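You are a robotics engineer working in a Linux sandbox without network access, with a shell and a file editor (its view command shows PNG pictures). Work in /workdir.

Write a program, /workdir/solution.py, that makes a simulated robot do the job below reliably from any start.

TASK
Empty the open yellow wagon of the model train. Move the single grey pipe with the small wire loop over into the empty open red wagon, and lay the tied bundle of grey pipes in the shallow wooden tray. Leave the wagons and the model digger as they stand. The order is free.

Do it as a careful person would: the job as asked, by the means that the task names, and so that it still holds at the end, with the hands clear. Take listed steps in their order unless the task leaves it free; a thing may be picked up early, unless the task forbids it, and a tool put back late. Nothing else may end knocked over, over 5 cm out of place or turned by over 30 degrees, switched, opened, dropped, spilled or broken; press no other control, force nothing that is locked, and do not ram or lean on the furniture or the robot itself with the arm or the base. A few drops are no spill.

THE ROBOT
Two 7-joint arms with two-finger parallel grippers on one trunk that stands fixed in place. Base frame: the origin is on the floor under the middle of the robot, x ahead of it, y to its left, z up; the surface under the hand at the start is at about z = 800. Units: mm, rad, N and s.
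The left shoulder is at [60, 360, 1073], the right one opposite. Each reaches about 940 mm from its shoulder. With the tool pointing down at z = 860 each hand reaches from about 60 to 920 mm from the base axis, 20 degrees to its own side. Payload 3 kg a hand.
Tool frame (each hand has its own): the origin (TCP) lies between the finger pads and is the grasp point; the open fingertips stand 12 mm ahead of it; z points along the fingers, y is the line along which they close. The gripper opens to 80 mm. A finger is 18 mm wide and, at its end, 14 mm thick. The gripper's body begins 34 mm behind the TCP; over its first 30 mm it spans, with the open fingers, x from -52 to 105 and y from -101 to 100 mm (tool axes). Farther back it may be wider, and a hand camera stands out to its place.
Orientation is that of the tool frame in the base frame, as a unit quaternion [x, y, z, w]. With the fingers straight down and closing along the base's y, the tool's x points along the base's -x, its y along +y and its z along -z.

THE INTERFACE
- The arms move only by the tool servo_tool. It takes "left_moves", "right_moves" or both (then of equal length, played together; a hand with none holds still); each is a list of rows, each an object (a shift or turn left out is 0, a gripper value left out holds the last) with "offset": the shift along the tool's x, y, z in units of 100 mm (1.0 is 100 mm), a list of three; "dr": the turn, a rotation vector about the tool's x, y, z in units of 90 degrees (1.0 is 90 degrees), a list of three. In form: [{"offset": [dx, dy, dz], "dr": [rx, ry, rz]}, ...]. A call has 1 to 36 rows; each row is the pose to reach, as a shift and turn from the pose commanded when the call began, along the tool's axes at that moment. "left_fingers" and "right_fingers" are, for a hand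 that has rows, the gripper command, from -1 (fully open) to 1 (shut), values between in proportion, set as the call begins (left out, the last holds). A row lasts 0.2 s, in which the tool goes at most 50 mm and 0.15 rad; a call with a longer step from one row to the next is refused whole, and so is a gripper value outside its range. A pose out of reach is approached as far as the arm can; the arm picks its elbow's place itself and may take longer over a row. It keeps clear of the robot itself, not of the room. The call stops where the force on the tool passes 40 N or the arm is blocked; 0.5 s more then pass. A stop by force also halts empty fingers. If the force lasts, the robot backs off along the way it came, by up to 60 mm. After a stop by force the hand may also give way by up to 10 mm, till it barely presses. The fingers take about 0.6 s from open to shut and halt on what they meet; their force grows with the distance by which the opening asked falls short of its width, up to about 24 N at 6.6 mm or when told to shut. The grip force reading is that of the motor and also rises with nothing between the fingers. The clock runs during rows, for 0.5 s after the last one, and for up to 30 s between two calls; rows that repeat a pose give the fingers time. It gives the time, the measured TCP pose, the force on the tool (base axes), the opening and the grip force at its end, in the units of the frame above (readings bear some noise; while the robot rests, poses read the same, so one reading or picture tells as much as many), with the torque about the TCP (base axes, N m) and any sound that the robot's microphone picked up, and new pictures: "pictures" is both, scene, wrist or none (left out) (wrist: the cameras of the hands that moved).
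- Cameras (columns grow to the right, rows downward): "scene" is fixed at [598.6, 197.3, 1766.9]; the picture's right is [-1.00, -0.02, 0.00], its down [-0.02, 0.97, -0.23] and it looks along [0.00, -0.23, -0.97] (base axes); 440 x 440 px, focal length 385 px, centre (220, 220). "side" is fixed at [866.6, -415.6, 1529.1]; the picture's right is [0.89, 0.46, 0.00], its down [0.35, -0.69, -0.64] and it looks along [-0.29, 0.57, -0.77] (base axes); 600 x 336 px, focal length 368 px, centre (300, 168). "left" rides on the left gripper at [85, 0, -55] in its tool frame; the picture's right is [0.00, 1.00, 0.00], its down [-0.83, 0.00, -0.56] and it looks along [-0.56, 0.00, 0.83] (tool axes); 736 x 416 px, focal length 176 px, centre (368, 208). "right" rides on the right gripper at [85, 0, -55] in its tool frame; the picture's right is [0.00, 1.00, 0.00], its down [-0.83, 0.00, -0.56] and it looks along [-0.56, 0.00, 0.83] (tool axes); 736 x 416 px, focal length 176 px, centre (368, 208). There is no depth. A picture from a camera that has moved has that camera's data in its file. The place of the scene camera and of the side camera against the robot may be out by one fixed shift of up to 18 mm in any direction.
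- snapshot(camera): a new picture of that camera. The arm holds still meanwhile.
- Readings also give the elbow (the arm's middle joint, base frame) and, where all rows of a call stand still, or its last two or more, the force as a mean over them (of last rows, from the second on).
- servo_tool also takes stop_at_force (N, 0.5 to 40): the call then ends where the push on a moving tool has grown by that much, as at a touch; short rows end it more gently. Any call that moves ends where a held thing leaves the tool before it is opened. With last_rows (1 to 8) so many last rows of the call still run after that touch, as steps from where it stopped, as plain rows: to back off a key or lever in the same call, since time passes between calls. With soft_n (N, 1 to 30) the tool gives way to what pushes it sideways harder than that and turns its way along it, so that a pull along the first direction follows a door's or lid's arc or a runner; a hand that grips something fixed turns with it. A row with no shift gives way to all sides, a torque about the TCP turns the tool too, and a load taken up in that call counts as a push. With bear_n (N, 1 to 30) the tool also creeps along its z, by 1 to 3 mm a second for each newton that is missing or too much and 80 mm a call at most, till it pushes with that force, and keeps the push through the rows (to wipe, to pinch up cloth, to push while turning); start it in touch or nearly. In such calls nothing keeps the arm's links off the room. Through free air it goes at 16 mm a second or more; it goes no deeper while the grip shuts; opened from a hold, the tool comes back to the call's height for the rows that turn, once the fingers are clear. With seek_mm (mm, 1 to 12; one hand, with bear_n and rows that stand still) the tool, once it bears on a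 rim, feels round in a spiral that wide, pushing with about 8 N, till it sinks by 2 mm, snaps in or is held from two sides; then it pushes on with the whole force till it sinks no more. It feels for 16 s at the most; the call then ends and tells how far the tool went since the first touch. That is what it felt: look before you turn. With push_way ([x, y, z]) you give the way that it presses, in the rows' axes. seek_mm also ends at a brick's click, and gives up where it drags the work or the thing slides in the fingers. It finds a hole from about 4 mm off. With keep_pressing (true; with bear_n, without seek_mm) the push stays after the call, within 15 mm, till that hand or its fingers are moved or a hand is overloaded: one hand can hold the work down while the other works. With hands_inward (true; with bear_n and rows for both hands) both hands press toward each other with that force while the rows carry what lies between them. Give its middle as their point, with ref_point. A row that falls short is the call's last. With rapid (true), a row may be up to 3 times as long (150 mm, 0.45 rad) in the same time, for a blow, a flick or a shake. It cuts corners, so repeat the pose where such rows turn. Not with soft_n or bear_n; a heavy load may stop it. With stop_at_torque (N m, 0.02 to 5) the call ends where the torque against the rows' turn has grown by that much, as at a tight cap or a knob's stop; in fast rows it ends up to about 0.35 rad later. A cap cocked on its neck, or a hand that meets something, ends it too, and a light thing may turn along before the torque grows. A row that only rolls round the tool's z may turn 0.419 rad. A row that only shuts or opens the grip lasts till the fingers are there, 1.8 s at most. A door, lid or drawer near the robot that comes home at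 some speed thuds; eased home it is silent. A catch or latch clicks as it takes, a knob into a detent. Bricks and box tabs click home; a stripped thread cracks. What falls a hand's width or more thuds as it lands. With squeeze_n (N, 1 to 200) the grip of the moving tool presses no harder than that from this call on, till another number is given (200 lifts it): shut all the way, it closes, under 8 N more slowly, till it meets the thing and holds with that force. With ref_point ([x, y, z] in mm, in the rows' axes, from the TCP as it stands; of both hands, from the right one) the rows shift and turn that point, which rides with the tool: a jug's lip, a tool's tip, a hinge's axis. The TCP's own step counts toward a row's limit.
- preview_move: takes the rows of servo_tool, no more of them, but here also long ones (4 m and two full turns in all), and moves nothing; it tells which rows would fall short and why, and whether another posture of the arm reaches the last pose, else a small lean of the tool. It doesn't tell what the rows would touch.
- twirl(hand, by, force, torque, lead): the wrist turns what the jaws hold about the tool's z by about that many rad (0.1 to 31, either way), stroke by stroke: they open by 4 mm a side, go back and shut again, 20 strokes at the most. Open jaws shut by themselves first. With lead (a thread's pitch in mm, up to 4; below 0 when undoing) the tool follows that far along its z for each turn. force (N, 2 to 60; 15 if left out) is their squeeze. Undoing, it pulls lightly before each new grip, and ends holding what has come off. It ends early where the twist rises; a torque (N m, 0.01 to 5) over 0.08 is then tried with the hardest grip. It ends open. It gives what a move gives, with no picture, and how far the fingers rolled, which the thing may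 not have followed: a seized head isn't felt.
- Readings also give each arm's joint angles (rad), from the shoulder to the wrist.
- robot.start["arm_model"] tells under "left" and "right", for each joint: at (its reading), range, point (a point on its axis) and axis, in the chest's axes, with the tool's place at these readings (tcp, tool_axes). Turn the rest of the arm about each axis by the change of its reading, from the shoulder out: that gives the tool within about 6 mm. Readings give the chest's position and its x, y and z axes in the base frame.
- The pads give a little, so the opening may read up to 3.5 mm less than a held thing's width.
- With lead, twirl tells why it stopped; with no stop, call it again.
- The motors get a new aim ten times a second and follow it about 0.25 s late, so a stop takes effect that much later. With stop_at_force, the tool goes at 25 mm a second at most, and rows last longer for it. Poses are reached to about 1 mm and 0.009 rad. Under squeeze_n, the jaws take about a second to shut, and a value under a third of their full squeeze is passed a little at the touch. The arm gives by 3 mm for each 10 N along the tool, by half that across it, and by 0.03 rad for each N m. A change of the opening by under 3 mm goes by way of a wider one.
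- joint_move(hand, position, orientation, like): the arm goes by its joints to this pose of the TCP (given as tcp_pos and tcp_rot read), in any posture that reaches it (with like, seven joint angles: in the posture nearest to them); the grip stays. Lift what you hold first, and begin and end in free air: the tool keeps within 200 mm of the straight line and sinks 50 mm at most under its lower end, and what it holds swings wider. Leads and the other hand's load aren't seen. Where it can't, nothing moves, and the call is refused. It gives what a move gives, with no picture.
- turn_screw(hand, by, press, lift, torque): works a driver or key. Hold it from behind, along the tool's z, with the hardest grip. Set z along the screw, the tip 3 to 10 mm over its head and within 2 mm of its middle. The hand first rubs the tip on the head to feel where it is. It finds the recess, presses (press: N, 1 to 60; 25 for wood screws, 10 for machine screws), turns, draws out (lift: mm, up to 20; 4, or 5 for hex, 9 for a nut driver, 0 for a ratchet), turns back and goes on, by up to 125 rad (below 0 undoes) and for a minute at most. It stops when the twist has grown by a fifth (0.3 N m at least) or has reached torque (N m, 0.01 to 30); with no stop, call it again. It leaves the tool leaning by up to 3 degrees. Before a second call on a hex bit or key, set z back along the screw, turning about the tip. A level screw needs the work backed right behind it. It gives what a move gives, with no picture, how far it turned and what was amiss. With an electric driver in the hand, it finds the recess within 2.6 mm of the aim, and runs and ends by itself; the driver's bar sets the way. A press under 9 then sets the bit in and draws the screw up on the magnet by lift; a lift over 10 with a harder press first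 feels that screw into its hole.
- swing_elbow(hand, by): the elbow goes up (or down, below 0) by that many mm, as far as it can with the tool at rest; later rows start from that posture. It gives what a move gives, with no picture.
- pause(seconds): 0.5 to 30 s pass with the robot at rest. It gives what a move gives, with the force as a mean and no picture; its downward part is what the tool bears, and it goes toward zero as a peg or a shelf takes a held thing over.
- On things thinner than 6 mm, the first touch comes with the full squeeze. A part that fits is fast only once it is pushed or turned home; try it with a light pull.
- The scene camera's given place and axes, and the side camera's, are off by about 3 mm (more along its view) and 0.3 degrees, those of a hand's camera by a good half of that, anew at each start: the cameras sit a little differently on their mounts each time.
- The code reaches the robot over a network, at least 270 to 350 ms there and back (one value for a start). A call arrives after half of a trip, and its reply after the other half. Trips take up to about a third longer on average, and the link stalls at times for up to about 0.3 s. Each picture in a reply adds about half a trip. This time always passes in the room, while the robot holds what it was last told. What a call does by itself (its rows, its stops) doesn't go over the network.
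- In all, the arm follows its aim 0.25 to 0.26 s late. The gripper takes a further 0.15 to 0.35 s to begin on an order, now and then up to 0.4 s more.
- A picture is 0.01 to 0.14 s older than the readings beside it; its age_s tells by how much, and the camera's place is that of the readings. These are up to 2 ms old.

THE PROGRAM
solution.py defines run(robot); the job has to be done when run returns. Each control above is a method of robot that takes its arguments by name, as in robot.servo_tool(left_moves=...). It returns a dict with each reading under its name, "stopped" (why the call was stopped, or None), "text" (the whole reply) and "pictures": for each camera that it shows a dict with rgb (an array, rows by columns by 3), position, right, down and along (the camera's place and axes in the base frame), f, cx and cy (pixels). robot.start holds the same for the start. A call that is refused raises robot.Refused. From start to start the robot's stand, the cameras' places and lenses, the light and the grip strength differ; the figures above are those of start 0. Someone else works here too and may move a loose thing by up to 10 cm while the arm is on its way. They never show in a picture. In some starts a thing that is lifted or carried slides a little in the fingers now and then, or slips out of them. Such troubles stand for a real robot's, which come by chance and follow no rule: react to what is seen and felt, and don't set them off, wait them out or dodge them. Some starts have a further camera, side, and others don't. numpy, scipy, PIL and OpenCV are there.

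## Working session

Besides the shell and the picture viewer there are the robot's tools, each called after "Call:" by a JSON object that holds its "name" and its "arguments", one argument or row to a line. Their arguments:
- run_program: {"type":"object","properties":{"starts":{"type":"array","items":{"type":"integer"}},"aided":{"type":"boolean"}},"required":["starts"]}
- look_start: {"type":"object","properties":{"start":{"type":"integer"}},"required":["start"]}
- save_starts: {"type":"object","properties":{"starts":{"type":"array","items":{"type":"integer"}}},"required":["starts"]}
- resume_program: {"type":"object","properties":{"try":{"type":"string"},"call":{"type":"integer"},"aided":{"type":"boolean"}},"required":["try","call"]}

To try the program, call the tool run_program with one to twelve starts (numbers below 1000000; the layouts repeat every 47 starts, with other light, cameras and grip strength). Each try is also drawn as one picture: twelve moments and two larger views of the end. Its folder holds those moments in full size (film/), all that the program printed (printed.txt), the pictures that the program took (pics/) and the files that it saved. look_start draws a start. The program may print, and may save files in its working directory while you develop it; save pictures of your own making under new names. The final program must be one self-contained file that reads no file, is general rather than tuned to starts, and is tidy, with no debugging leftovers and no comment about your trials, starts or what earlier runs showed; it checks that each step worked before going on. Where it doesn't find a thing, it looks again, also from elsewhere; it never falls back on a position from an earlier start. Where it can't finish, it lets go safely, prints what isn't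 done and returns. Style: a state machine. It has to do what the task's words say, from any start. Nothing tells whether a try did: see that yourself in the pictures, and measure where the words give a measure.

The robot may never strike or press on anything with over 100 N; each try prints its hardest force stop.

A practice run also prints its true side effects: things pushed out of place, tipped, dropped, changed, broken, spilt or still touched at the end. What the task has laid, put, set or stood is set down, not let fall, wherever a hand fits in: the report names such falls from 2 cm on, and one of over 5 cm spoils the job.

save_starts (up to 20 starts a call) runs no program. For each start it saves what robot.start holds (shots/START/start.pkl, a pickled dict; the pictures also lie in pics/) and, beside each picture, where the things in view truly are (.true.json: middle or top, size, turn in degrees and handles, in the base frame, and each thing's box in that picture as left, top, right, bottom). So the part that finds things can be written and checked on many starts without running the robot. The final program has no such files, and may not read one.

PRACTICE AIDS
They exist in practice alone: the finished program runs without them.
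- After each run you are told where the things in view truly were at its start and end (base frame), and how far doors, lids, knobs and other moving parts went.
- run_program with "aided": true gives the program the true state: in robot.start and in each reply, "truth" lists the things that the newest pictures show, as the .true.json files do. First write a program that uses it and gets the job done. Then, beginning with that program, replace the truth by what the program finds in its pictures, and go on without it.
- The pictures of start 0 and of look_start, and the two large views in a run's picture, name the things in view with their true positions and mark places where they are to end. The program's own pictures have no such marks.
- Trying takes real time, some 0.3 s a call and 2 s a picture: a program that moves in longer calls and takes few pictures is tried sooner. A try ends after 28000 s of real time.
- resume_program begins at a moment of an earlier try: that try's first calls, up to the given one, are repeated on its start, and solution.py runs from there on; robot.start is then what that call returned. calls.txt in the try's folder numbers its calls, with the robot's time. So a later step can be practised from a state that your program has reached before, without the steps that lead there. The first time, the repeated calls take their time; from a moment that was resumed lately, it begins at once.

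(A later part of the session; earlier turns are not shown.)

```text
truly, at the start (base frame, mm): pipe with the small wire loop middle [713.0, 245.0, 871.0], turned -90.0 degrees; red wagon bed top [694.0, -76.0, 852.0], turned -90.0 degrees; tied bundle of pipes middle [677.0, 233.0, 872.0], turned -90.0 degrees; pipe tray top [450.0, -100.0, 803.0], turned -90.0 degrees; bucket link middle [720.0, -60.0, 1012.0], turned to 0.0 degrees (shut 0.0, open 80.0); bucket rocker middle [732.0, -63.0, 1019.0], turned to -0.0 degrees (shut 0.0, open 80.0); digger coupler middle [727.0, -61.0, 996.0], turned to -0.0 degrees (shut 0.0, open 22.0); servo push rod middle [750.0, -82.0, 1043.0], turned to 0.0 degrees (shut 0.0, open 80.0); brown digger bucket middle [731.0, -63.0, 969.0], turned -117.0 degrees; digger stick middle [771.0, -73.0, 1053.0], turned to -0.0 degrees (shut 0.0, open 28.0); red wagon coupling loop middle [694.0, -222.0, 833.0], turned to -0.0 degrees (shut 0.0, open 50.0); red wagon middle [694.0, -75.0, 840.0], turned -90.0 degrees; pipe tray middle [450.0, -100.0, 810.0], turned -90.0 degrees; digger boom middle [817.0, -84.0, 991.0], turned to 20.0 degrees (shut 0.0, open 24.0); yellow wagon middle [694.0, 228.0, 840.0], turned -90.0 degrees; yellow wagon fourth wheelset middle [694.0, 341.0, 823.0], turned to -0.0 degrees (shut 0.0, open 360.0)
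truly, at the end (base frame, mm): pipe with the small wire loop middle [687.0, -63.0, 871.0], turned -90.0 degrees; red wagon bed top [694.0, -77.0, 852.0], turned -90.0 degrees; tied bundle of pipes middle [452.0, -100.0, 824.0], turned -90.0 degrees; pipe tray top [450.0, -100.0, 803.0], turned -90.0 degrees; bucket link middle [720.0, -60.0, 1012.0], turned to 0.0 degrees (shut 0.0, open 80.0); bucket rocker middle [732.0, -63.0, 1019.0], turned to -0.0 degrees (shut 0.0, open 80.0); digger coupler middle [727.0, -61.0, 996.0], turned to -0.0 degrees (shut 0.0, open 22.0); yellow wagon middle [694.0, 228.0, 840.0], turned -90.0 degrees; brown digger bucket middle [731.0, -63.0, 969.0], turned -117.0 degrees; yellow wagon first wheelset middle [694.0, 112.0, 823.0], turned to 1.9 degrees (shut 0.0, open 360.0); servo push rod middle [750.0, -82.0, 1043.0], turned to 0.0 degrees (shut 0.0, open 80.0); pipe tray middle [450.0, -100.0, 810.0], turned -90.0 degrees; red wagon fourth wheelset middle [694.0, 38.0, 823.0], turned to 1.3 degrees (shut 0.0, open 360.0); digger stick middle [771.0, -73.0, 1053.0], turned to -0.0 degrees (shut 0.0, open 28.0); green locomotive middle [694.0, -619.0, 871.0], turned -90.0 degrees; red wagon third wheelset middle [694.0, -14.0, 823.0], turned to 1.3 degrees (shut 0.0, open 360.0)
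truly, parts that move: bucket link turns from 0 (shut) to 80 (open) degrees: 0 at the start, 0 to 0 on the way, 0 at the end; bucket rocker turns from 0 (shut) to 80 (open) degrees: -0 at the start, -0 to -0 on the way, -0 at the end; digger coupler turns from 0 (shut) to 22 (open) degrees: -0 at the start, -0 to -0 on the way, -0 at the end; servo push rod turns from 0 (shut) to 80 (open) degrees: 0 at the start, 0 to 0 on the way, 0 at the end; digger stick turns from 0 (shut) to 28 (open) degrees: -0 at the start, -0 to -0 on the way, -0 at the end; red wagon coupling loop turns from 0 (shut) to 50 (open) degrees: -0 at the start, -0 to -0 on the way, -0 at the end; digger boom turns from 0 (shut) to 24 (open) degrees: 20 at the start, 20 to 20 on the way, 20 at the end; yellow wagon fourth wheelset turns from 0 (shut) to 360 (open) degrees: -0 at the start, -0 to 2.2 on the way, 1.8 at the end

start 210: the program ran to its end; ended at 406 s after 158 calls; force stops 0; side effects: none; picture: runs/032_start210/film.png
truly, at the start (base frame, mm): pipe with the small wire loop middle [713.0, 195.0, 871.0], turned -90.0 degrees; red wagon bed top [694.0, -126.0, 852.0], turned -90.0 degrees; tied bundle of pipes middle [677.0, 183.0, 872.0], turned -90.0 degrees; pipe tray top [450.0, -150.0, 803.0], turned -90.0 degrees; servo push rod middle [750.0, -132.0, 1043.0], turned to 0.0 degrees (shut 0.0, open 80.0); bucket link middle [720.0, -110.0, 1012.0], turned to 0.0 degrees (shut 0.0, open 80.0); bucket rocker middle [732.0, -113.0, 1019.0], turned to -0.0 degrees (shut 0.0, open 80.0); servo horn middle [771.0, -136.0, 1061.0], turned to -0.0 degrees (shut 0.0, open 80.0); digger stick middle [771.0, -123.0, 1053.0], turned to -0.0 degrees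 (shut 0.0, open 28.0); digger coupler middle [727.0, -111.0, 996.0], turned to -0.0 degrees (shut 0.0, open 22.0); lifting hook middle [708.0, -107.0, 983.0], turned to -0.0 degrees (shut 0.0, open 70.0); brown digger bucket middle [731.0, -113.0, 969.0], turned -117.0 degrees; stick push rod middle [806.0, -130.0, 1073.0], turned to 0.0 degrees (shut 0.0, open 80.0); stick servo horn middle [804.0, -131.0, 1048.0], turned to -0.0 degrees (shut 0.0, open 80.0); digger boom middle [817.0, -134.0, 991.0], turned to 20.0 degrees (shut 0.0, open 24.0); red wagon middle [694.0, -125.0, 840.0], turned -90.0 degrees
truly, at the end (base frame, mm): pipe with the small wire loop middle [690.0, -115.0, 869.0], turned -90.0 degrees; red wagon bed top [694.0, -128.0, 852.0], turned -90.0 degrees; tied bundle of pipes middle [455.0, -149.0, 824.0], turned -88.0 degrees; pipe tray top [450.0, -150.0, 803.0], turned -90.0 degrees; yellow wagon middle [695.0, 178.0, 840.0], turned -90.0 degrees; yellow wagon first wheelset middle [694.0, 62.0, 823.0], turned to 2.2 degrees (shut 0.0, open 360.0); yellow wagon coupling loop middle [694.0, 31.0, 833.0], turned to -0.0 degrees (shut 0.0, open 50.0); bucket link middle [720.0, -110.0, 1012.0], turned to 0.0 degrees (shut 0.0, open 80.0); bucket rocker middle [732.0, -113.0, 1019.0], turned to -0.0 degrees (shut 0.0, open 80.0); digger coupler middle [727.0, -111.0, 996.0], turned to -0.0 degrees (shut 0.0, open 22.0); brown digger bucket middle [731.0, -113.0, 969.0], turned -117.0 degrees; red wagon fourth wheelset middle [694.0, -14.0, 823.0], turned to 7.7 degrees (shut 0.0, open 360.0); servo push rod middle [750.0, -132.0, 1043.0], turned to 0.0 degrees (shut 0.0, open 80.0); model yard hut middle [791.0, 214.0, 875.0], turned -90.0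 degrees; pipe tray middle [450.0, -150.0, 810.0], turned -90.0 degrees; digger stick middle [771.0, -123.0, 1053.0], turned to -0.0 degrees (shut 0.0, open 28.0)
truly, parts that move: servo push rod turns from 0 (shut) to 80 (open) degrees: 0 at the start, 0 to 0 on the way, 0 at the end; bucket link turns from 0 (shut) to 80 (open) degrees: 0 at the start, 0 to 0 on the way, 0 at the end; bucket rocker turns from 0 (shut) to 80 (open) degrees: -0 at the start, -0 to -0 on the way, -0 at the end; servo horn turns from 0 (shut) to 80 (open) degrees: -0 at the start, -0 to -0 on the way, -0 at the end; digger stick turns from 0 (shut) to 28 (open) degrees: -0 at the start, -0 to -0 on the way, -0 at the end; digger coupler turns from 0 (shut) to 22 (open) degrees: -0 at the start, -0 to -0 on the way, -0 at the end; lifting hook turns from 0 (shut) to 70 (open) degrees: -0 at the start, -0 to -0 on the way, -0 at the end; stick push rod turns from 0 (shut) to 80 (open) degrees: 0 at the start, 0 to 0 on the way, 0 at the end
Trouble: the looped pipe slipped out of the fingers.
Trouble: the looped pipe slipped out of the fingers.
Trouble: the fingers did not get round the looped pipe alone.

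start 211: the program ran to its end; ended at 234 s after 105 calls; force stops 0; side effects: none; picture: runs/032_start211/film.png
truly, at the start (base frame, mm): pipe with the small wire loop middle [663.0, 195.0, 871.0], turned -90.0 degrees; red wagon bed top [644.0, -126.0, 852.0], turned -90.0 degrees; tied bundle of pipes middle [627.0, 183.0, 872.0], turned -90.0 degrees; pipe tray top [400.0, -150.0, 803.0], turned -90.0 degrees; bucket link middle [670.0, -110.0, 1012.0], turned to 0.0 degrees (shut 0.0, open 80.0); lifting hook middle [658.0, -107.0, 983.0], turned to -0.0 degrees (shut 0.0, open 70.0); bucket rocker middle [682.0, -113.0, 1019.0], turned to -0.0 degrees (shut 0.0, open 80.0); digger coupler middle [677.0, -111.0, 996.0], turned to -0.0 degrees (shut 0.0, open 22.0); servo push rod middle [700.0, -132.0, 1043.0], turned to 0.0 degrees (shut 0.0, open 80.0); brown digger bucket middle [681.0, -113.0, 969.0], turned -117.0 degrees; servo horn middle [721.0, -136.0, 1061.0], turned to -0.0 degrees (shut 0.0, open 80.0); digger stick middle [721.0, -123.0, 1053.0], turned to -0.0 degrees (shut 0.0, open 28.0); stick servo horn middle [754.0, -131.0, 1048.0], turned to -0.0 degrees (shut 0.0, open 80.0); stick push rod middle [756.0, -130.0, 1073.0], turned to 0.0 degrees (shut 0.0, open 80.0); yellow wagon middle [644.0, 178.0, 840.0], turned -90.0 degrees; digger boom middle [767.0, -134.0, 991.0], turned to 20.0 degrees (shut 0.0, open 24.0)
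truly, at the end (base frame, mm): pipe with the small wire loop middle [636.0, -118.0, 871.0], turned -91.0 degrees; red wagon bed top [644.0, -127.0, 852.0], turned -90.0 degrees; tied bundle of pipes middle [403.0, -151.0, 824.0], turned -90.0 degrees; pipe tray top [400.0, -150.0, 803.0], turned -90.0 degrees; yellow wagon middle [644.0, 178.0, 840.0], turned -90.0 degrees; yellow wagon first wheelset middle [644.0, 62.0, 823.0], turned to -0.1 degrees (shut 0.0, open 360.0); bucket link middle [670.0, -110.0, 1012.0], turned to 0.0 degrees (shut 0.0, open 80.0); bucket rocker middle [682.0, -113.0, 1019.0], turned to -0.0 degrees (shut 0.0, open 80.0); digger coupler middle [677.0, -111.0, 996.0], turned to -0.0 degrees (shut 0.0, open 22.0); brown digger bucket middle [681.0, -113.0, 969.0], turned -117.0 degrees; red wagon fourth wheelset middle [644.0, -13.0, 823.0], turned to 3.5 degrees (shut 0.0, open 360.0); model yard hut middle [741.0, 214.0, 875.0], turned -90.0 degrees; servo push rod middle [700.0, -132.0, 1043.0], turned to 0.0 degrees (shut 0.0, open 80.0); digger stick middle [721.0, -123.0, 1053.0], turned to -0.0 degrees (shut 0.0, open 28.0); green locomotive middle [644.0, -669.0, 871.0], turned -90.0 degrees; servo horn middle [721.0, -136.0, 1061.0], turned to -0.0 degrees (shut 0.0, open 80.0)
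truly, parts that move: bucket link turns from 0 (shut) to 80 (open) degrees: 0 at the start, 0 to 0 on the way, 0 at the end; lifting hook turns from 0 (shut) to 70 (open) degrees: -0 at the start, -0 to -0 on the way, -0 at the end; bucket rocker turns from 0 (shut) to 80 (open) degrees: -0 at the start, -0 to -0 on the way, -0 at the end; digger coupler turns from 0 (shut) to 22 (open) degrees: -0 at the start, -0 to -0 on the way, -0 at the end; servo push rod turns from 0 (shut) to 80 (open) degrees: 0 at the start, 0 to 0 on the way, 0 at the end; servo horn turns from 0 (shut) to 80 (open) degrees: -0 at the start, -0 to -0 on the way, -0 at the end; digger stick turns from 0 (shut) to 28 (open) degrees: -0 at the start, -0 to -0 on the way, -0 at the end; stick servo horn turns from 0 (shut) to 80 (open) degrees: -0 at the start, -0 to -0 on the way, -0 at the end
```

View /workdir/runs/032_start210/film.png

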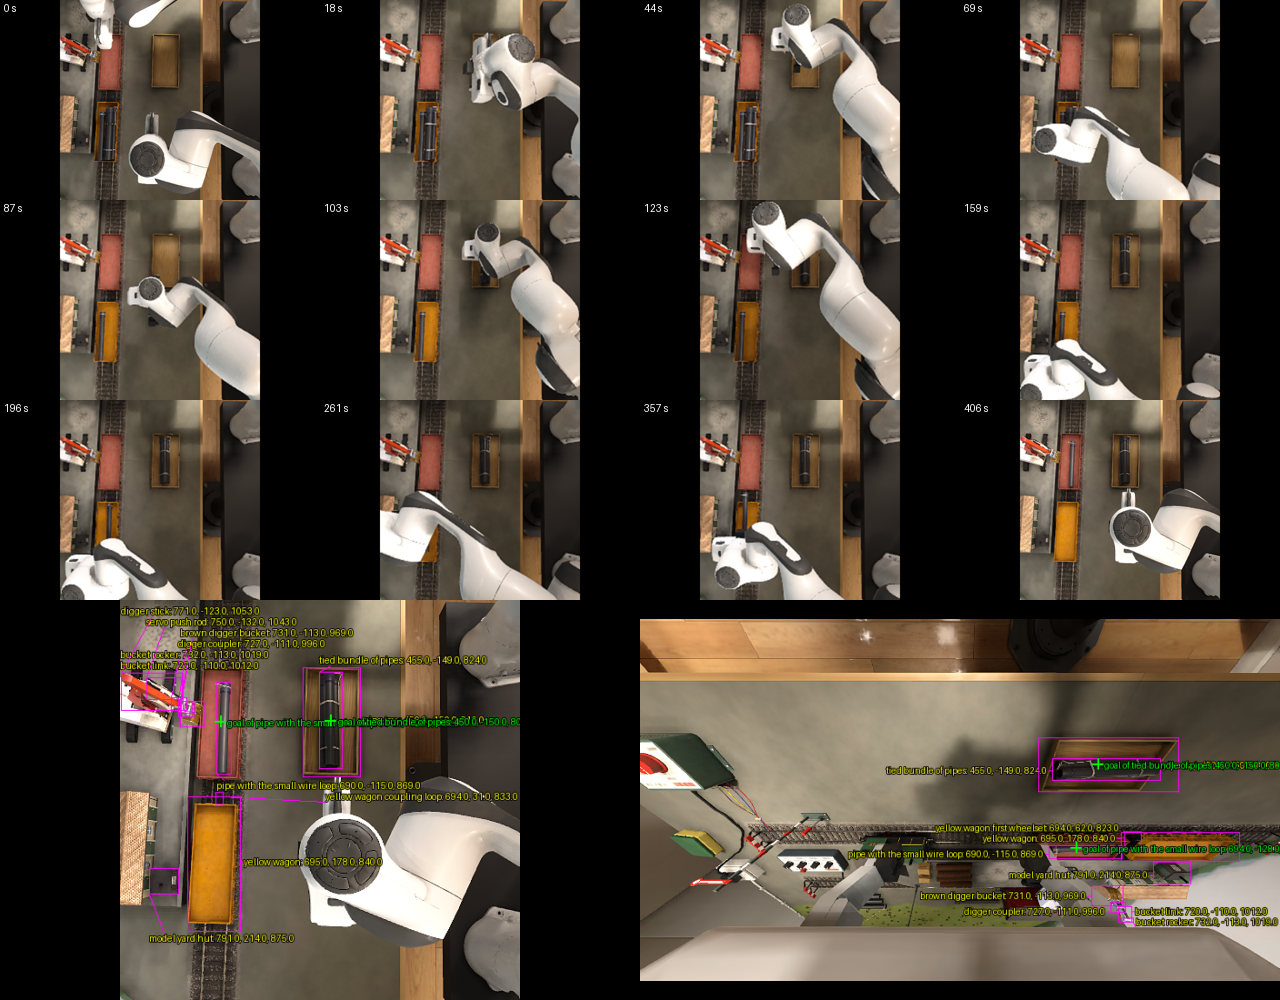

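```bash
cd /workdir; for s in $(seq 200 211); do echo "== $s: $(cat runs/032_start$s/printed.txt | tr '\n' '|')"; done; ls runs/032_start210 runs/032_start210/film; grep -c . runs/032_start210/calls.txt; grep -n -i -E "stop|slip|left the" runs/032_start210/calls.txt | head -20 | cut -c1-220
```

```text
== 200: 
== 201: 
== 202: 
== 203: 
== 204: 
== 205: 
== 206: 
== 207: 
== 208: 
== 209: 
== 210: Trouble: the looped pipe slipped out of the fingers.|Trouble: the looped pipe slipped out of the fingers.|Trouble: the fingers did not get round the looped pipe alone.|
== 211: 
runs/032_start210:
calls.txt
film
film.png
pics
printed.txt
solution.py

runs/032_start210/film:
00_0s.png
01_18s.png
02_44s.png
03_69s.png
04_87s.png
05_103s.png
06_123s.png
07_159s.png
08_196s.png
09_261s.png
10_357s.png
11_406s.png
158
```

Call:
{"name": "run_program", "arguments": {
  "starts": [3301,3302,3303,3304,3305,3306,3307,3308,3309,3310,3311,3312]
}}

```text
start 3301: the program ran to its end; ended at 224 s after 105 calls; force stops 0; side effects: none; picture: runs/033_start3301/film.png
truly, at the start (base frame, mm): pipe with the small wire loop middle [663.0, 195.0, 871.0], turned -90.0 degrees; red wagon bed top [644.0, -126.0, 852.0], turned -90.0 degrees; tied bundle of pipes middle [627.0, 183.0, 872.0], turned -90.0 degrees; pipe tray top [400.0, -150.0, 803.0], turned -90.0 degrees; lifting hook middle [658.0, -107.0, 983.0], turned to -0.0 degrees (shut 0.0, open 70.0); bucket link middle [670.0, -110.0, 1012.0], turned to 0.0 degrees (shut 0.0, open 80.0); digger coupler middle [677.0, -111.0, 996.0], turned to -0.0 degrees (shut 0.0, open 22.0); bucket rocker middle [682.0, -113.0, 1019.0], turned to -0.0 degrees (shut 0.0, open 80.0); brown digger bucket middle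 [681.0, -113.0, 969.0], turned -117.0 degrees; servo push rod middle [700.0, -132.0, 1043.0], turned to 0.0 degrees (shut 0.0, open 80.0); digger stick middle [721.0, -123.0, 1053.0], turned to -0.0 degrees (shut 0.0, open 28.0); red wagon middle [644.0, -125.0, 840.0], turned -90.0 degrees; red wagon coupling loop middle [644.0, -271.0, 833.0], turned to -0.0 degrees (shut 0.0, open 50.0); yellow wagon middle [644.0, 178.0, 840.0], turned -90.0 degrees; digger boom middle [767.0, -134.0, 991.0], turned to 20.0 degrees (shut 0.0, open 24.0); yellow wagon third wheelset middle [644.0, 239.0, 823.0], turned to -0.0 degrees (shut 0.0, open 360.0)
truly, at the end (base frame, mm): pipe with the small wire loop middle [635.0, -118.0, 871.0], turned -90.0 degrees; red wagon bed top [644.0, -126.0, 852.0], turned -90.0 degrees; tied bundle of pipes middle [403.0, -149.0, 824.0], turned -90.0 degrees; pipe tray top [400.0, -150.0, 803.0], turned -90.0 degrees; yellow wagon middle [644.0, 178.0, 840.0], turned -90.0 degrees; yellow wagon third wheelset middle [644.0, 238.0, 823.0], turned to 1.7 degrees (shut 0.0, open 360.0); yellow wagon first wheelset middle [644.0, 62.0, 823.0], turned to 1.8 degrees (shut 0.0, open 360.0); bucket link middle [670.0, -110.0, 1012.0], turned to 0.0 degrees (shut 0.0, open 80.0); bucket rocker middle [682.0, -113.0, 1019.0], turned to -0.0 degrees (shut 0.0, open 80.0); digger coupler middle [677.0, -111.0, 996.0], turned to -0.0 degrees (shut 0.0, open 22.0); yellow wagon fourth wheelset middle [644.0, 290.0, 823.0], turned to 1.8 degrees (shut 0.0, open 360.0); brown digger bucket middle [681.0, -113.0, 969.0], turned -117.0 degrees; red wagon fourth wheelset middle [644.0, -12.0, 823.0], turned to 0.6 degrees (shut 0.0, open 360.0); model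 yard hut middle [741.0, 214.0, 875.0], turned -90.0 degrees; servo push rod middle [700.0, -132.0, 1043.0], turned to 0.0 degrees (shut 0.0, open 80.0); digger stick middle [721.0, -123.0, 1053.0], turned to -0.0 degrees (shut 0.0, open 28.0)
truly, parts that move: lifting hook turns from 0 (shut) to 70 (open) degrees: -0 at the start, -0 to -0 on the way, -0 at the end; bucket link turns from 0 (shut) to 80 (open) degrees: 0 at the start, 0 to 0 on the way, 0 at the end; digger coupler turns from 0 (shut) to 22 (open) degrees: -0 at the start, -0 to -0 on the way, -0 at the end; bucket rocker turns from 0 (shut) to 80 (open) degrees: -0 at the start, -0 to -0 on the way, -0 at the end; servo push rod turns from 0 (shut) to 80 (open) degrees: 0 at the start, 0 to 0 on the way, 0 at the end; digger stick turns from 0 (shut) to 28 (open) degrees: -0 at the start, -0 to -0 on the way, -0 at the end; red wagon coupling loop turns from 0 (shut) to 50 (open) degrees: -0 at the start, -0 to -0 on the way, -0 at the end; digger boom turns from 0 (shut) to 24 (open) degrees: 20 at the start, 20 to 20 on the way, 20 at the end

start 3302: the program ran to its end; ended at 272 s after 122 calls; force stops 0; side effects: none; picture: runs/033_start3302/film.png
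truly, at the start (base frame, mm): pipe with the small wire loop middle [763.0, 245.0, 871.0], turned -90.0 degrees; red wagon bed top [744.0, -76.0, 852.0], turned -90.0 degrees; tied bundle of pipes middle [727.0, 233.0, 872.0], turned -90.0 degrees; pipe tray top [500.0, -100.0, 803.0], turned -90.0 degrees; yellow wagon middle [744.0, 228.0, 840.0], turned -90.0 degrees; lifting hook middle [758.0, -57.0, 983.0], turned to -0.0 degrees (shut 0.0, open 70.0); bucket link middle [770.0, -60.0, 1012.0], turned to 0.0 degrees (shut 0.0, open 80.0); pipe tray middle [500.0, -100.0, 810.0], turned -90.0 degrees; digger coupler middle [777.0, -61.0, 996.0], turned to -0.0 degrees (shut 0.0, open 22.0); bucket rocker middle [782.0, -63.0, 1019.0], turned to -0.0 degrees (shut 0.0, open 80.0); brown digger bucket middle [781.0, -63.0, 969.0], turned -117.0 degrees; servo push rod middle [800.0, -82.0, 1043.0], turned to 0.0 degrees (shut 0.0, open 80.0); model yard hut middle [841.0, 264.0, 875.0], turned -90.0 degrees; digger stick middle [821.0, -73.0, 1053.0], turned to -0.0 degrees (shut 0.0, open 28.0); red wagon middle [744.0, -75.0, 840.0], turned -90.0 degrees; yellow wagon first wheelset middle [744.0, 112.0, 823.0], turned to -0.0 degrees (shut 0.0, open 360.0)
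truly, at the end (base frame, mm): pipe with the small wire loop middle [740.0, -64.0, 869.0], turned -90.0 degrees; red wagon bed top [744.0, -77.0, 852.0], turned -90.0 degrees; tied bundle of pipes middle [501.0, -103.0, 824.0], turned -90.0 degrees; pipe tray top [500.0, -100.0, 803.0], turned -90.0 degrees; pipe tray middle [500.0, -100.0, 810.0], turned -90.0 degrees; bucket link middle [770.0, -60.0, 1012.0], turned to 0.0 degrees (shut 0.0, open 80.0); yellow wagon middle [744.0, 228.0, 840.0], turned -90.0 degrees; digger coupler middle [777.0, -61.0, 996.0], turned to -0.0 degrees (shut 0.0, open 22.0); bucket rocker middle [782.0, -63.0, 1019.0], turned to -0.0 degrees (shut 0.0, open 80.0); yellow wagon first wheelset middle [744.0, 112.0, 823.0], turned to 0.6 degrees (shut 0.0, open 360.0); brown digger bucket middle [781.0, -63.0, 969.0], turned -117.0 degrees; red wagon fourth wheelset middle [744.0, 38.0, 823.0], turned to 1.2 degrees (shut 0.0, open 360.0); servo push rod middle [800.0, -82.0, 1043.0], turned to 0.0 degrees (shut 0.0, open 80.0); yellow wagon third wheelset middle [744.0, 289.0, 823.0], turned to 0.5 degrees (shut 0.0, open 360.0); digger stick middle [821.0, -73.0, 1053.0], turned to -0.0 degrees (shut 0.0, open 28.0); red wagon third wheelset middle [744.0, -14.0, 823.0], turned to 1.2 degrees (shut 0.0, open 360.0)
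truly, parts that move: lifting hook turns from 0 (shut) to 70 (open) degrees: -0 at the start, -0 to -0 on the way, -0 at the end; bucket link turns from 0 (shut) to 80 (open) degrees: 0 at the start, 0 to 0 on the way, 0 at the end; digger coupler turns from 0 (shut) to 22 (open) degrees: -0 at the start, -0 to -0 on the way, -0 at the end; bucket rocker turns from 0 (shut) to 80 (open) degrees: -0 at the start, -0 to -0 on the way, -0 at the end; servo push rod turns from 0 (shut) to 80 (open) degrees: 0 at the start, 0 to 0 on the way, 0 at the end; digger stick turns from 0 (shut) to 28 (open) degrees: -0 at the start, -0 to -0 on the way, -0 at the end; yellow wagon first wheelset turns from 0 (shut) to 360 (open) degrees: -0 at the start, -0 to 0.6 on the way, 0.6 at the end; red wagon fourth wheelset turns from 0 (shut) to 360 (open) degrees: 0 at the start, 0 to 1.6 on the way, 1.2 at the end
Trouble: the looped pipe slipped out of the fingers.

start 3303: the program ran to its end; ended at 287 s after 126 calls; force stops 0; side effects: none; picture: runs/033_start3303/film.png
truly, at the start (base frame, mm): pipe with the small wire loop middle [763.0, 195.0, 871.0], turned -90.0 degrees; red wagon bed top [744.0, -126.0, 852.0], turned -90.0 degrees; tied bundle of pipes middle [727.0, 183.0, 872.0], turned -90.0 degrees; pipe tray top [500.0, -150.0, 803.0], turned -90.0 degrees; lifting hook middle [758.0, -107.0, 983.0], turned to -0.0 degrees (shut 0.0, open 70.0); bucket link middle [770.0, -110.0, 1012.0], turned to 0.0 degrees (shut 0.0, open 80.0); digger coupler middle [777.0, -111.0, 996.0], turned to -0.0 degrees (shut 0.0, open 22.0); brown digger bucket middle [781.0, -113.0, 969.0], turned -117.0 degrees; bucket rocker middle [782.0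, -113.0, 1019.0], turned to -0.0 degrees (shut 0.0, open 80.0); servo push rod middle [800.0, -132.0, 1043.0], turned to 0.0 degrees (shut 0.0, open 80.0); digger stick middle [821.0, -123.0, 1053.0], turned to -0.0 degrees (shut 0.0, open 28.0); red wagon middle [744.0, -125.0, 840.0], turned -90.0 degrees; red wagon second wheelset middle [744.0, -188.0, 823.0], turned to 0.0 degrees (shut 0.0, open 360.0); red wagon first wheelset middle [744.0, -241.0, 823.0], turned to 0.0 degrees (shut 0.0, open 360.0); red wagon coupling loop middle [744.0, -272.0, 833.0], turned to -0.0 degrees (shut 0.0, open 50.0); digger boom middle [867.0, -134.0, 991.0], turned to 20.0 degrees (shut 0.0, open 24.0)
truly, at the end (base frame, mm): pipe with the small wire loop middle [740.0, -117.0, 869.0], turned -89.0 degrees; red wagon bed top [744.0, -128.0, 852.0], turned -90.0 degrees; tied bundle of pipes middle [503.0, -151.0, 824.0], turned -90.0 degrees; pipe tray top [500.0, -150.0, 803.0], turned -90.0 degrees; yellow wagon middle [744.0, 178.0, 840.0], turned -90.0 degrees; yellow wagon first wheelset middle [744.0, 62.0, 823.0], turned to 0.6 degrees (shut 0.0, open 360.0); yellow wagon third wheelset middle [744.0, 239.0, 823.0], turned to 0.6 degrees (shut 0.0, open 360.0); bucket link middle [770.0, -110.0, 1012.0], turned to 0.0 degrees (shut 0.0, open 80.0); pipe tray middle [500.0, -150.0, 810.0], turned -90.0 degrees; yellow wagon fourth wheelset middle [744.0, 291.0, 823.0], turned to 0.6 degrees (shut 0.0, open 360.0); digger coupler middle [777.0, -111.0, 996.0], turned to -0.0 degrees (shut 0.0, open 22.0); bucket rocker middle [782.0, -113.0, 1019.0], turned to -0.0 degrees (shut 0.0, open 80.0); red wagon fourth wheelset middle [743.0, -14.0, 823.0], turned to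 6.2 degrees (shut 0.0, open 360.0); brown digger bucket middle [781.0, -113.0, 969.0], turned -117.0 degrees
truly, parts that move: lifting hook turns from 0 (shut) to 70 (open) degrees: -0 at the start, -0 to -0 on the way, -0 at the end; bucket link turns from 0 (shut) to 80 (open) degrees: 0 at the start, 0 to 0 on the way, 0 at the end; digger coupler turns from 0 (shut) to 22 (open) degrees: -0 at the start, -0 to -0 on the way, -0 at the end; bucket rocker turns from 0 (shut) to 80 (open) degrees: -0 at the start, -0 to -0 on the way, -0 at the end; servo push rod turns from 0 (shut) to 80 (open) degrees: 0 at the start, 0 to 0 on the way, 0 at the end; digger stick turns from 0 (shut) to 28 (open) degrees: -0 at the start, -0 to -0 on the way, -0 at the end; red wagon second wheelset turns from 0 (shut) to 360 (open) degrees: 0 at the start, 0 to 6.4 on the way, 6.4 at the end; red wagon first wheelset turns from 0 (shut) to 360 (open) degrees: 0 at the start, 0 to 6.3 on the way, 6.3 at the end
Trouble: the looped pipe slipped out of the fingers.

start 3304: the program ran to its end; ended at 221 s after 105 calls; force stops 0; side effects: none; picture: runs/033_start3304/film.png
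truly, at the start (base frame, mm): pipe with the small wire loop middle [663.0, 245.0, 871.0], turned -90.0 degrees; red wagon bed top [644.0, -76.0, 852.0], turned -90.0 degrees; tied bundle of pipes middle [627.0, 233.0, 872.0], turned -90.0 degrees; pipe tray top [400.0, -100.0, 803.0], turned -90.0 degrees; lifting hook middle [658.0, -57.0, 983.0], turned to -0.0 degrees (shut 0.0, open 70.0); bucket link middle [670.0, -60.0, 1012.0], turned to 0.0 degrees (shut 0.0, open 80.0); bucket rocker middle [682.0, -63.0, 1019.0], turned to -0.0 degrees (shut 0.0, open 80.0); digger coupler middle [677.0, -61.0, 996.0], turned to -0.0 degrees (shut 0.0, open 22.0); brown digger bucket middle [681.0, -63.0, 969.0], turned -117.0 degrees; servo push rod middle [700.0, -82.0, 1043.0], turned to 0.0 degrees (shut 0.0, open 80.0); servo horn middle [721.0, -86.0, 1061.0], turned to -0.0 degrees (shut 0.0, open 80.0); digger stick middle [721.0, -73.0, 1053.0], turned to -0.0 degrees (shut 0.0, open 28.0); stick servo horn middle [754.0, -81.0, 1048.0], turned to -0.0 degrees (shut 0.0, open 80.0); stick push rod middle [756.0, -80.0, 1073.0], turned to 0.0 degrees (shut 0.0, open 80.0); digger boom middle [767.0, -84.0, 991.0], turned to 20.0 degrees (shut 0.0, open 24.0); red wagon middle [644.0, -75.0, 840.0], turned -90.0 degrees
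truly, at the end (base frame, mm): pipe with the small wire loop middle [636.0, -67.0, 871.0], turned -90.0 degrees; red wagon bed top [644.0, -77.0, 852.0], turned -90.0 degrees; tied bundle of pipes middle [400.0, -98.0, 824.0], turned -89.0 degrees; pipe tray top [400.0, -100.0, 803.0], turned -90.0 degrees; bucket link middle [670.0, -60.0, 1012.0], turned to 0.0 degrees (shut 0.0, open 80.0); bucket rocker middle [682.0, -63.0, 1019.0], turned to -0.0 degrees (shut 0.0, open 80.0); digger coupler middle [677.0, -61.0, 996.0], turned to -0.0 degrees (shut 0.0, open 22.0); yellow wagon middle [644.0, 228.0, 840.0], turned -90.0 degrees; brown digger bucket middle [681.0, -63.0, 969.0], turned -117.0 degrees; yellow wagon coupling loop middle [644.0, 81.0, 833.0], turned to -0.0 degrees (shut 0.0, open 50.0); yellow wagon first wheelset middle [644.0, 112.0, 823.0], turned to 0.3 degrees (shut 0.0, open 360.0); servo push rod middle [700.0, -82.0, 1043.0], turned to 0.0 degrees (shut 0.0, open 80.0); digger stick middle [721.0, -73.0, 1053.0], turned to -0.0 degrees (shut 0.0, open 28.0); red wagon fourth wheelset middle [644.0, 37.0, 823.0], turned to 2.3 degrees (shut 0.0, open 360.0); servo horn middle [721.0, -86.0, 1061.0], turned to -0.0 degrees (shut 0.0, open 80.0); green locomotive middle [644.0, -619.0, 871.0], turned -90.0 degrees
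truly, parts that move: lifting hook turns from 0 (shut) to 70 (open) degrees: -0 at the start, -0 to -0 on the way, -0 at the end; bucket link turns from 0 (shut) to 80 (open) degrees: 0 at the start, 0 to 0 on the way, 0 at the end; bucket rocker turns from 0 (shut) to 80 (open) degrees: -0 at the start, -0 to -0 on the way, -0 at the end; digger coupler turns from 0 (shut) to 22 (open) degrees: -0 at the start, -0 to -0 on the way, -0 at the end; servo push rod turns from 0 (shut) to 80 (open) degrees: 0 at the start, 0 to 0 on the way, 0 at the end; servo horn turns from 0 (shut) to 80 (open) degrees: -0 at the start, -0 to -0 on the way, -0 at the end; digger stick turns from 0 (shut) to 28 (open) degrees: -0 at the start, -0 to -0 on the way, -0 at the end; stick servo horn turns from 0 (shut) to 80 (open) degrees: -0 at the start, -0 to -0 on the way, -0 at the end

start 3305: the program ran to its end; ended at 216 s after 100 calls; force stops 0; side effects: none; picture: runs/033_start3305/film.png
truly, at the start (base frame, mm): pipe with the small wire loop middle [713.0, 245.0, 871.0], turned -90.0 degrees; red wagon bed top [694.0, -76.0, 852.0], turned -90.0 degrees; tied bundle of pipes middle [677.0, 234.0, 872.0], turned -90.0 degrees; pipe tray top [450.0, -100.0, 803.0], turned -90.0 degrees; lifting hook middle [708.0, -57.0, 983.0], turned to -0.0 degrees (shut 0.0, open 70.0); bucket link middle [720.0, -59.0, 1012.0], turned to 0.0 degrees (shut 0.0, open 80.0); bucket rocker middle [732.0, -62.0, 1019.0], turned to -0.0 degrees (shut 0.0, open 80.0); digger coupler middle [727.0, -61.0, 996.0], turned to -0.0 degrees (shut 0.0, open 22.0); brown digger bucket middle [731.0, -62.0, 969.0], turned -117.0 degrees; servo push rod middle [750.0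, -82.0, 1043.0], turned to 0.0 degrees (shut 0.0, open 80.0); digger stick middle [771.0, -73.0, 1053.0], turned to -0.0 degrees (shut 0.0, open 28.0); pipe tray middle [450.0, -100.0, 810.0], turned -90.0 degrees; red wagon middle [694.0, -75.0, 840.0], turned -90.0 degrees; red wagon second wheelset middle [694.0, -138.0, 823.0], turned to 0.0 degrees (shut 0.0, open 360.0); red wagon first wheelset middle [694.0, -191.0, 823.0], turned to 0.0 degrees (shut 0.0, open 360.0); red wagon coupling loop middle [694.0, -221.0, 833.0], turned to -0.0 degrees (shut 0.0, open 50.0)
truly, at the end (base frame, mm): pipe with the small wire loop middle [696.0, -68.0, 871.0], turned -91.0 degrees; red wagon bed top [694.0, -77.0, 852.0], turned -90.0 degrees; tied bundle of pipes middle [453.0, -100.0, 824.0], turned -90.0 degrees; pipe tray top [450.0, -100.0, 803.0], turned -90.0 degrees; bucket link middle [720.0, -59.0, 1012.0], turned to 0.0 degrees (shut 0.0, open 80.0); yellow wagon middle [694.0, 228.0, 840.0], turned -90.0 degrees; bucket rocker middle [732.0, -62.0, 1019.0], turned to -0.0 degrees (shut 0.0, open 80.0); digger coupler middle [727.0, -61.0, 996.0], turned to -0.0 degrees (shut 0.0, open 22.0); brown digger bucket middle [731.0, -62.0, 969.0], turned -117.0 degrees; yellow wagon first wheelset middle [694.0, 112.0, 823.0], turned to 0.1 degrees (shut 0.0, open 360.0); servo push rod middle [750.0, -82.0, 1043.0], turned to 0.0 degrees (shut 0.0, open 80.0); red wagon fourth wheelset middle [694.0, 38.0, 823.0], turned to 1.8 degrees (shut 0.0, open 360.0); pipe tray middle [450.0, -100.0, 810.0], turned -90.0 degrees; digger stick middle [771.0, -73.0, 1053.0], turned to -0.0 degrees (shut 0.0, open 28.0); yellow wagon third wheelset middle [694.0, 289.0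, 823.0], turned to 0.1 degrees (shut 0.0, open 360.0); green locomotive middle [694.0, -619.0, 871.0], turned -90.0 degrees
truly, parts that move: lifting hook turns from 0 (shut) to 70 (open) degrees: -0 at the start, -0 to -0 on the way, -0 at the end; bucket link turns from 0 (shut) to 80 (open) degrees: 0 at the start, 0 to 0 on the way, 0 at the end; bucket rocker turns from 0 (shut) to 80 (open) degrees: -0 at the start, -0 to -0 on the way, -0 at the end; digger coupler turns from 0 (shut) to 22 (open) degrees: -0 at the start, -0 to -0 on the way, -0 at the end; servo push rod turns from 0 (shut) to 80 (open) degrees: 0 at the start, 0 to 0 on the way, 0 at the end; digger stick turns from 0 (shut) to 28 (open) degrees: -0 at the start, -0 to -0 on the way, -0 at the end; red wagon second wheelset turns from 0 (shut) to 360 (open) degrees: 0 at the start, 0 to 1.8 on the way, 1.8 at the end; red wagon first wheelset turns from 0 (shut) to 360 (open) degrees: 0 at the start, 0 to 1.6 on the way, 1.6 at the end

start 3306: the program ran to its end; ended at 289 s after 125 calls; force stops 0; side effects: none; picture: runs/033_start3306/film.png
truly, at the start (base frame, mm): pipe with the small wire loop middle [713.0, 195.0, 871.0], turned -90.0 degrees; red wagon bed top [694.0, -126.0, 852.0], turned -90.0 degrees; tied bundle of pipes middle [677.0, 183.0, 872.0], turned -90.0 degrees; pipe tray top [450.0, -150.0, 803.0], turned -90.0 degrees; lifting hook middle [708.0, -107.0, 983.0], turned to -0.0 degrees (shut 0.0, open 70.0); bucket link middle [720.0, -110.0, 1012.0], turned to 0.0 degrees (shut 0.0, open 80.0); digger coupler middle [727.0, -111.0, 996.0], turned to -0.0 degrees (shut 0.0, open 22.0); brown digger bucket middle [731.0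, -113.0, 969.0], turned -117.0 degrees; pipe tray middle [450.0, -150.0, 810.0], turned -90.0 degrees; bucket rocker middle [732.0, -113.0, 1019.0], turned to -0.0 degrees (shut 0.0, open 80.0); servo push rod middle [750.0, -132.0, 1043.0], turned to 0.0 degrees (shut 0.0, open 80.0); red wagon middle [694.0, -125.0, 840.0], turned -90.0 degrees; digger stick middle [771.0, -123.0, 1053.0], turned to -0.0 degrees (shut 0.0, open 28.0); red wagon second wheelset middle [694.0, -188.0, 823.0], turned to 0.0 degrees (shut 0.0, open 360.0); red wagon first wheelset middle [694.0, -241.0, 823.0], turned to 0.0 degrees (shut 0.0, open 360.0); red wagon coupling loop middle [694.0, -272.0, 833.0], turned to -0.0 degrees (shut 0.0, open 50.0)
truly, at the end (base frame, mm): pipe with the small wire loop middle [688.0, -119.0, 871.0], turned -92.0 degrees; red wagon bed top [694.0, -127.0, 852.0], turned -90.0 degrees; tied bundle of pipes middle [451.0, -153.0, 824.0], turned -90.0 degrees; pipe tray top [450.0, -150.0, 803.0], turned -90.0 degrees; yellow wagon middle [694.0, 178.0, 840.0], turned -90.0 degrees; yellow wagon first wheelset middle [694.0, 62.0, 823.0], turned to 0.5 degrees (shut 0.0, open 360.0); yellow wagon third wheelset middle [694.0, 239.0, 823.0], turned to 0.5 degrees (shut 0.0, open 360.0); yellow wagon coupling loop middle [694.0, 31.0, 833.0], turned to -0.0 degrees (shut 0.0, open 50.0); lifting hook middle [708.0, -107.0, 983.0], turned to -0.0 degrees (shut 0.0, open 70.0); bucket link middle [720.0, -110.0, 1012.0], turned to 0.0 degrees (shut 0.0, open 80.0); bucket rocker middle [732.0, -113.0, 1019.0], turned to -0.0 degrees (shut 0.0, open 80.0); digger coupler middle [727.0, -111.0, 996.0], turned to -0.0 degrees (shut 0.0, open 22.0);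 brown digger bucket middle [731.0, -113.0, 969.0], turned -117.0 degrees; red wagon fourth wheelset middle [694.0, -12.0, 823.0], turned to 1.5 degrees (shut 0.0, open 360.0); servo push rod middle [750.0, -132.0, 1043.0], turned to 0.0 degrees (shut 0.0, open 80.0); model yard hut middle [791.0, 214.0, 875.0], turned -90.0 degrees
truly, parts that move: lifting hook turns from 0 (shut) to 70 (open) degrees: -0 at the start, -0 to -0 on the way, -0 at the end; bucket link turns from 0 (shut) to 80 (open) degrees: 0 at the start, 0 to 0 on the way, 0 at the end; digger coupler turns from 0 (shut) to 22 (open) degrees: -0 at the start, -0 to -0 on the way, -0 at the end; bucket rocker turns from 0 (shut) to 80 (open) degrees: -0 at the start, -0 to -0 on the way, -0 at the end; servo push rod turns from 0 (shut) to 80 (open) degrees: 0 at the start, 0 to 0 on the way, 0 at the end; digger stick turns from 0 (shut) to 28 (open) degrees: -0 at the start, -0 to -0 on the way, -0 at the end; red wagon second wheelset turns from 0 (shut) to 360 (open) degrees: 0 at the start, 0 to 1.8 on the way, 1.5 at the end; red wagon first wheelset turns from 0 (shut) to 360 (open) degrees: 0 at the start, 0 to 1.5 on the way, 1.5 at the end
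Trouble: the tied bundle slipped out of the fingers.

start 3307: the program ran to its end; ended at 221 s after 101 calls; force stops 0; side effects: none; picture: runs/033_start3307/film.png
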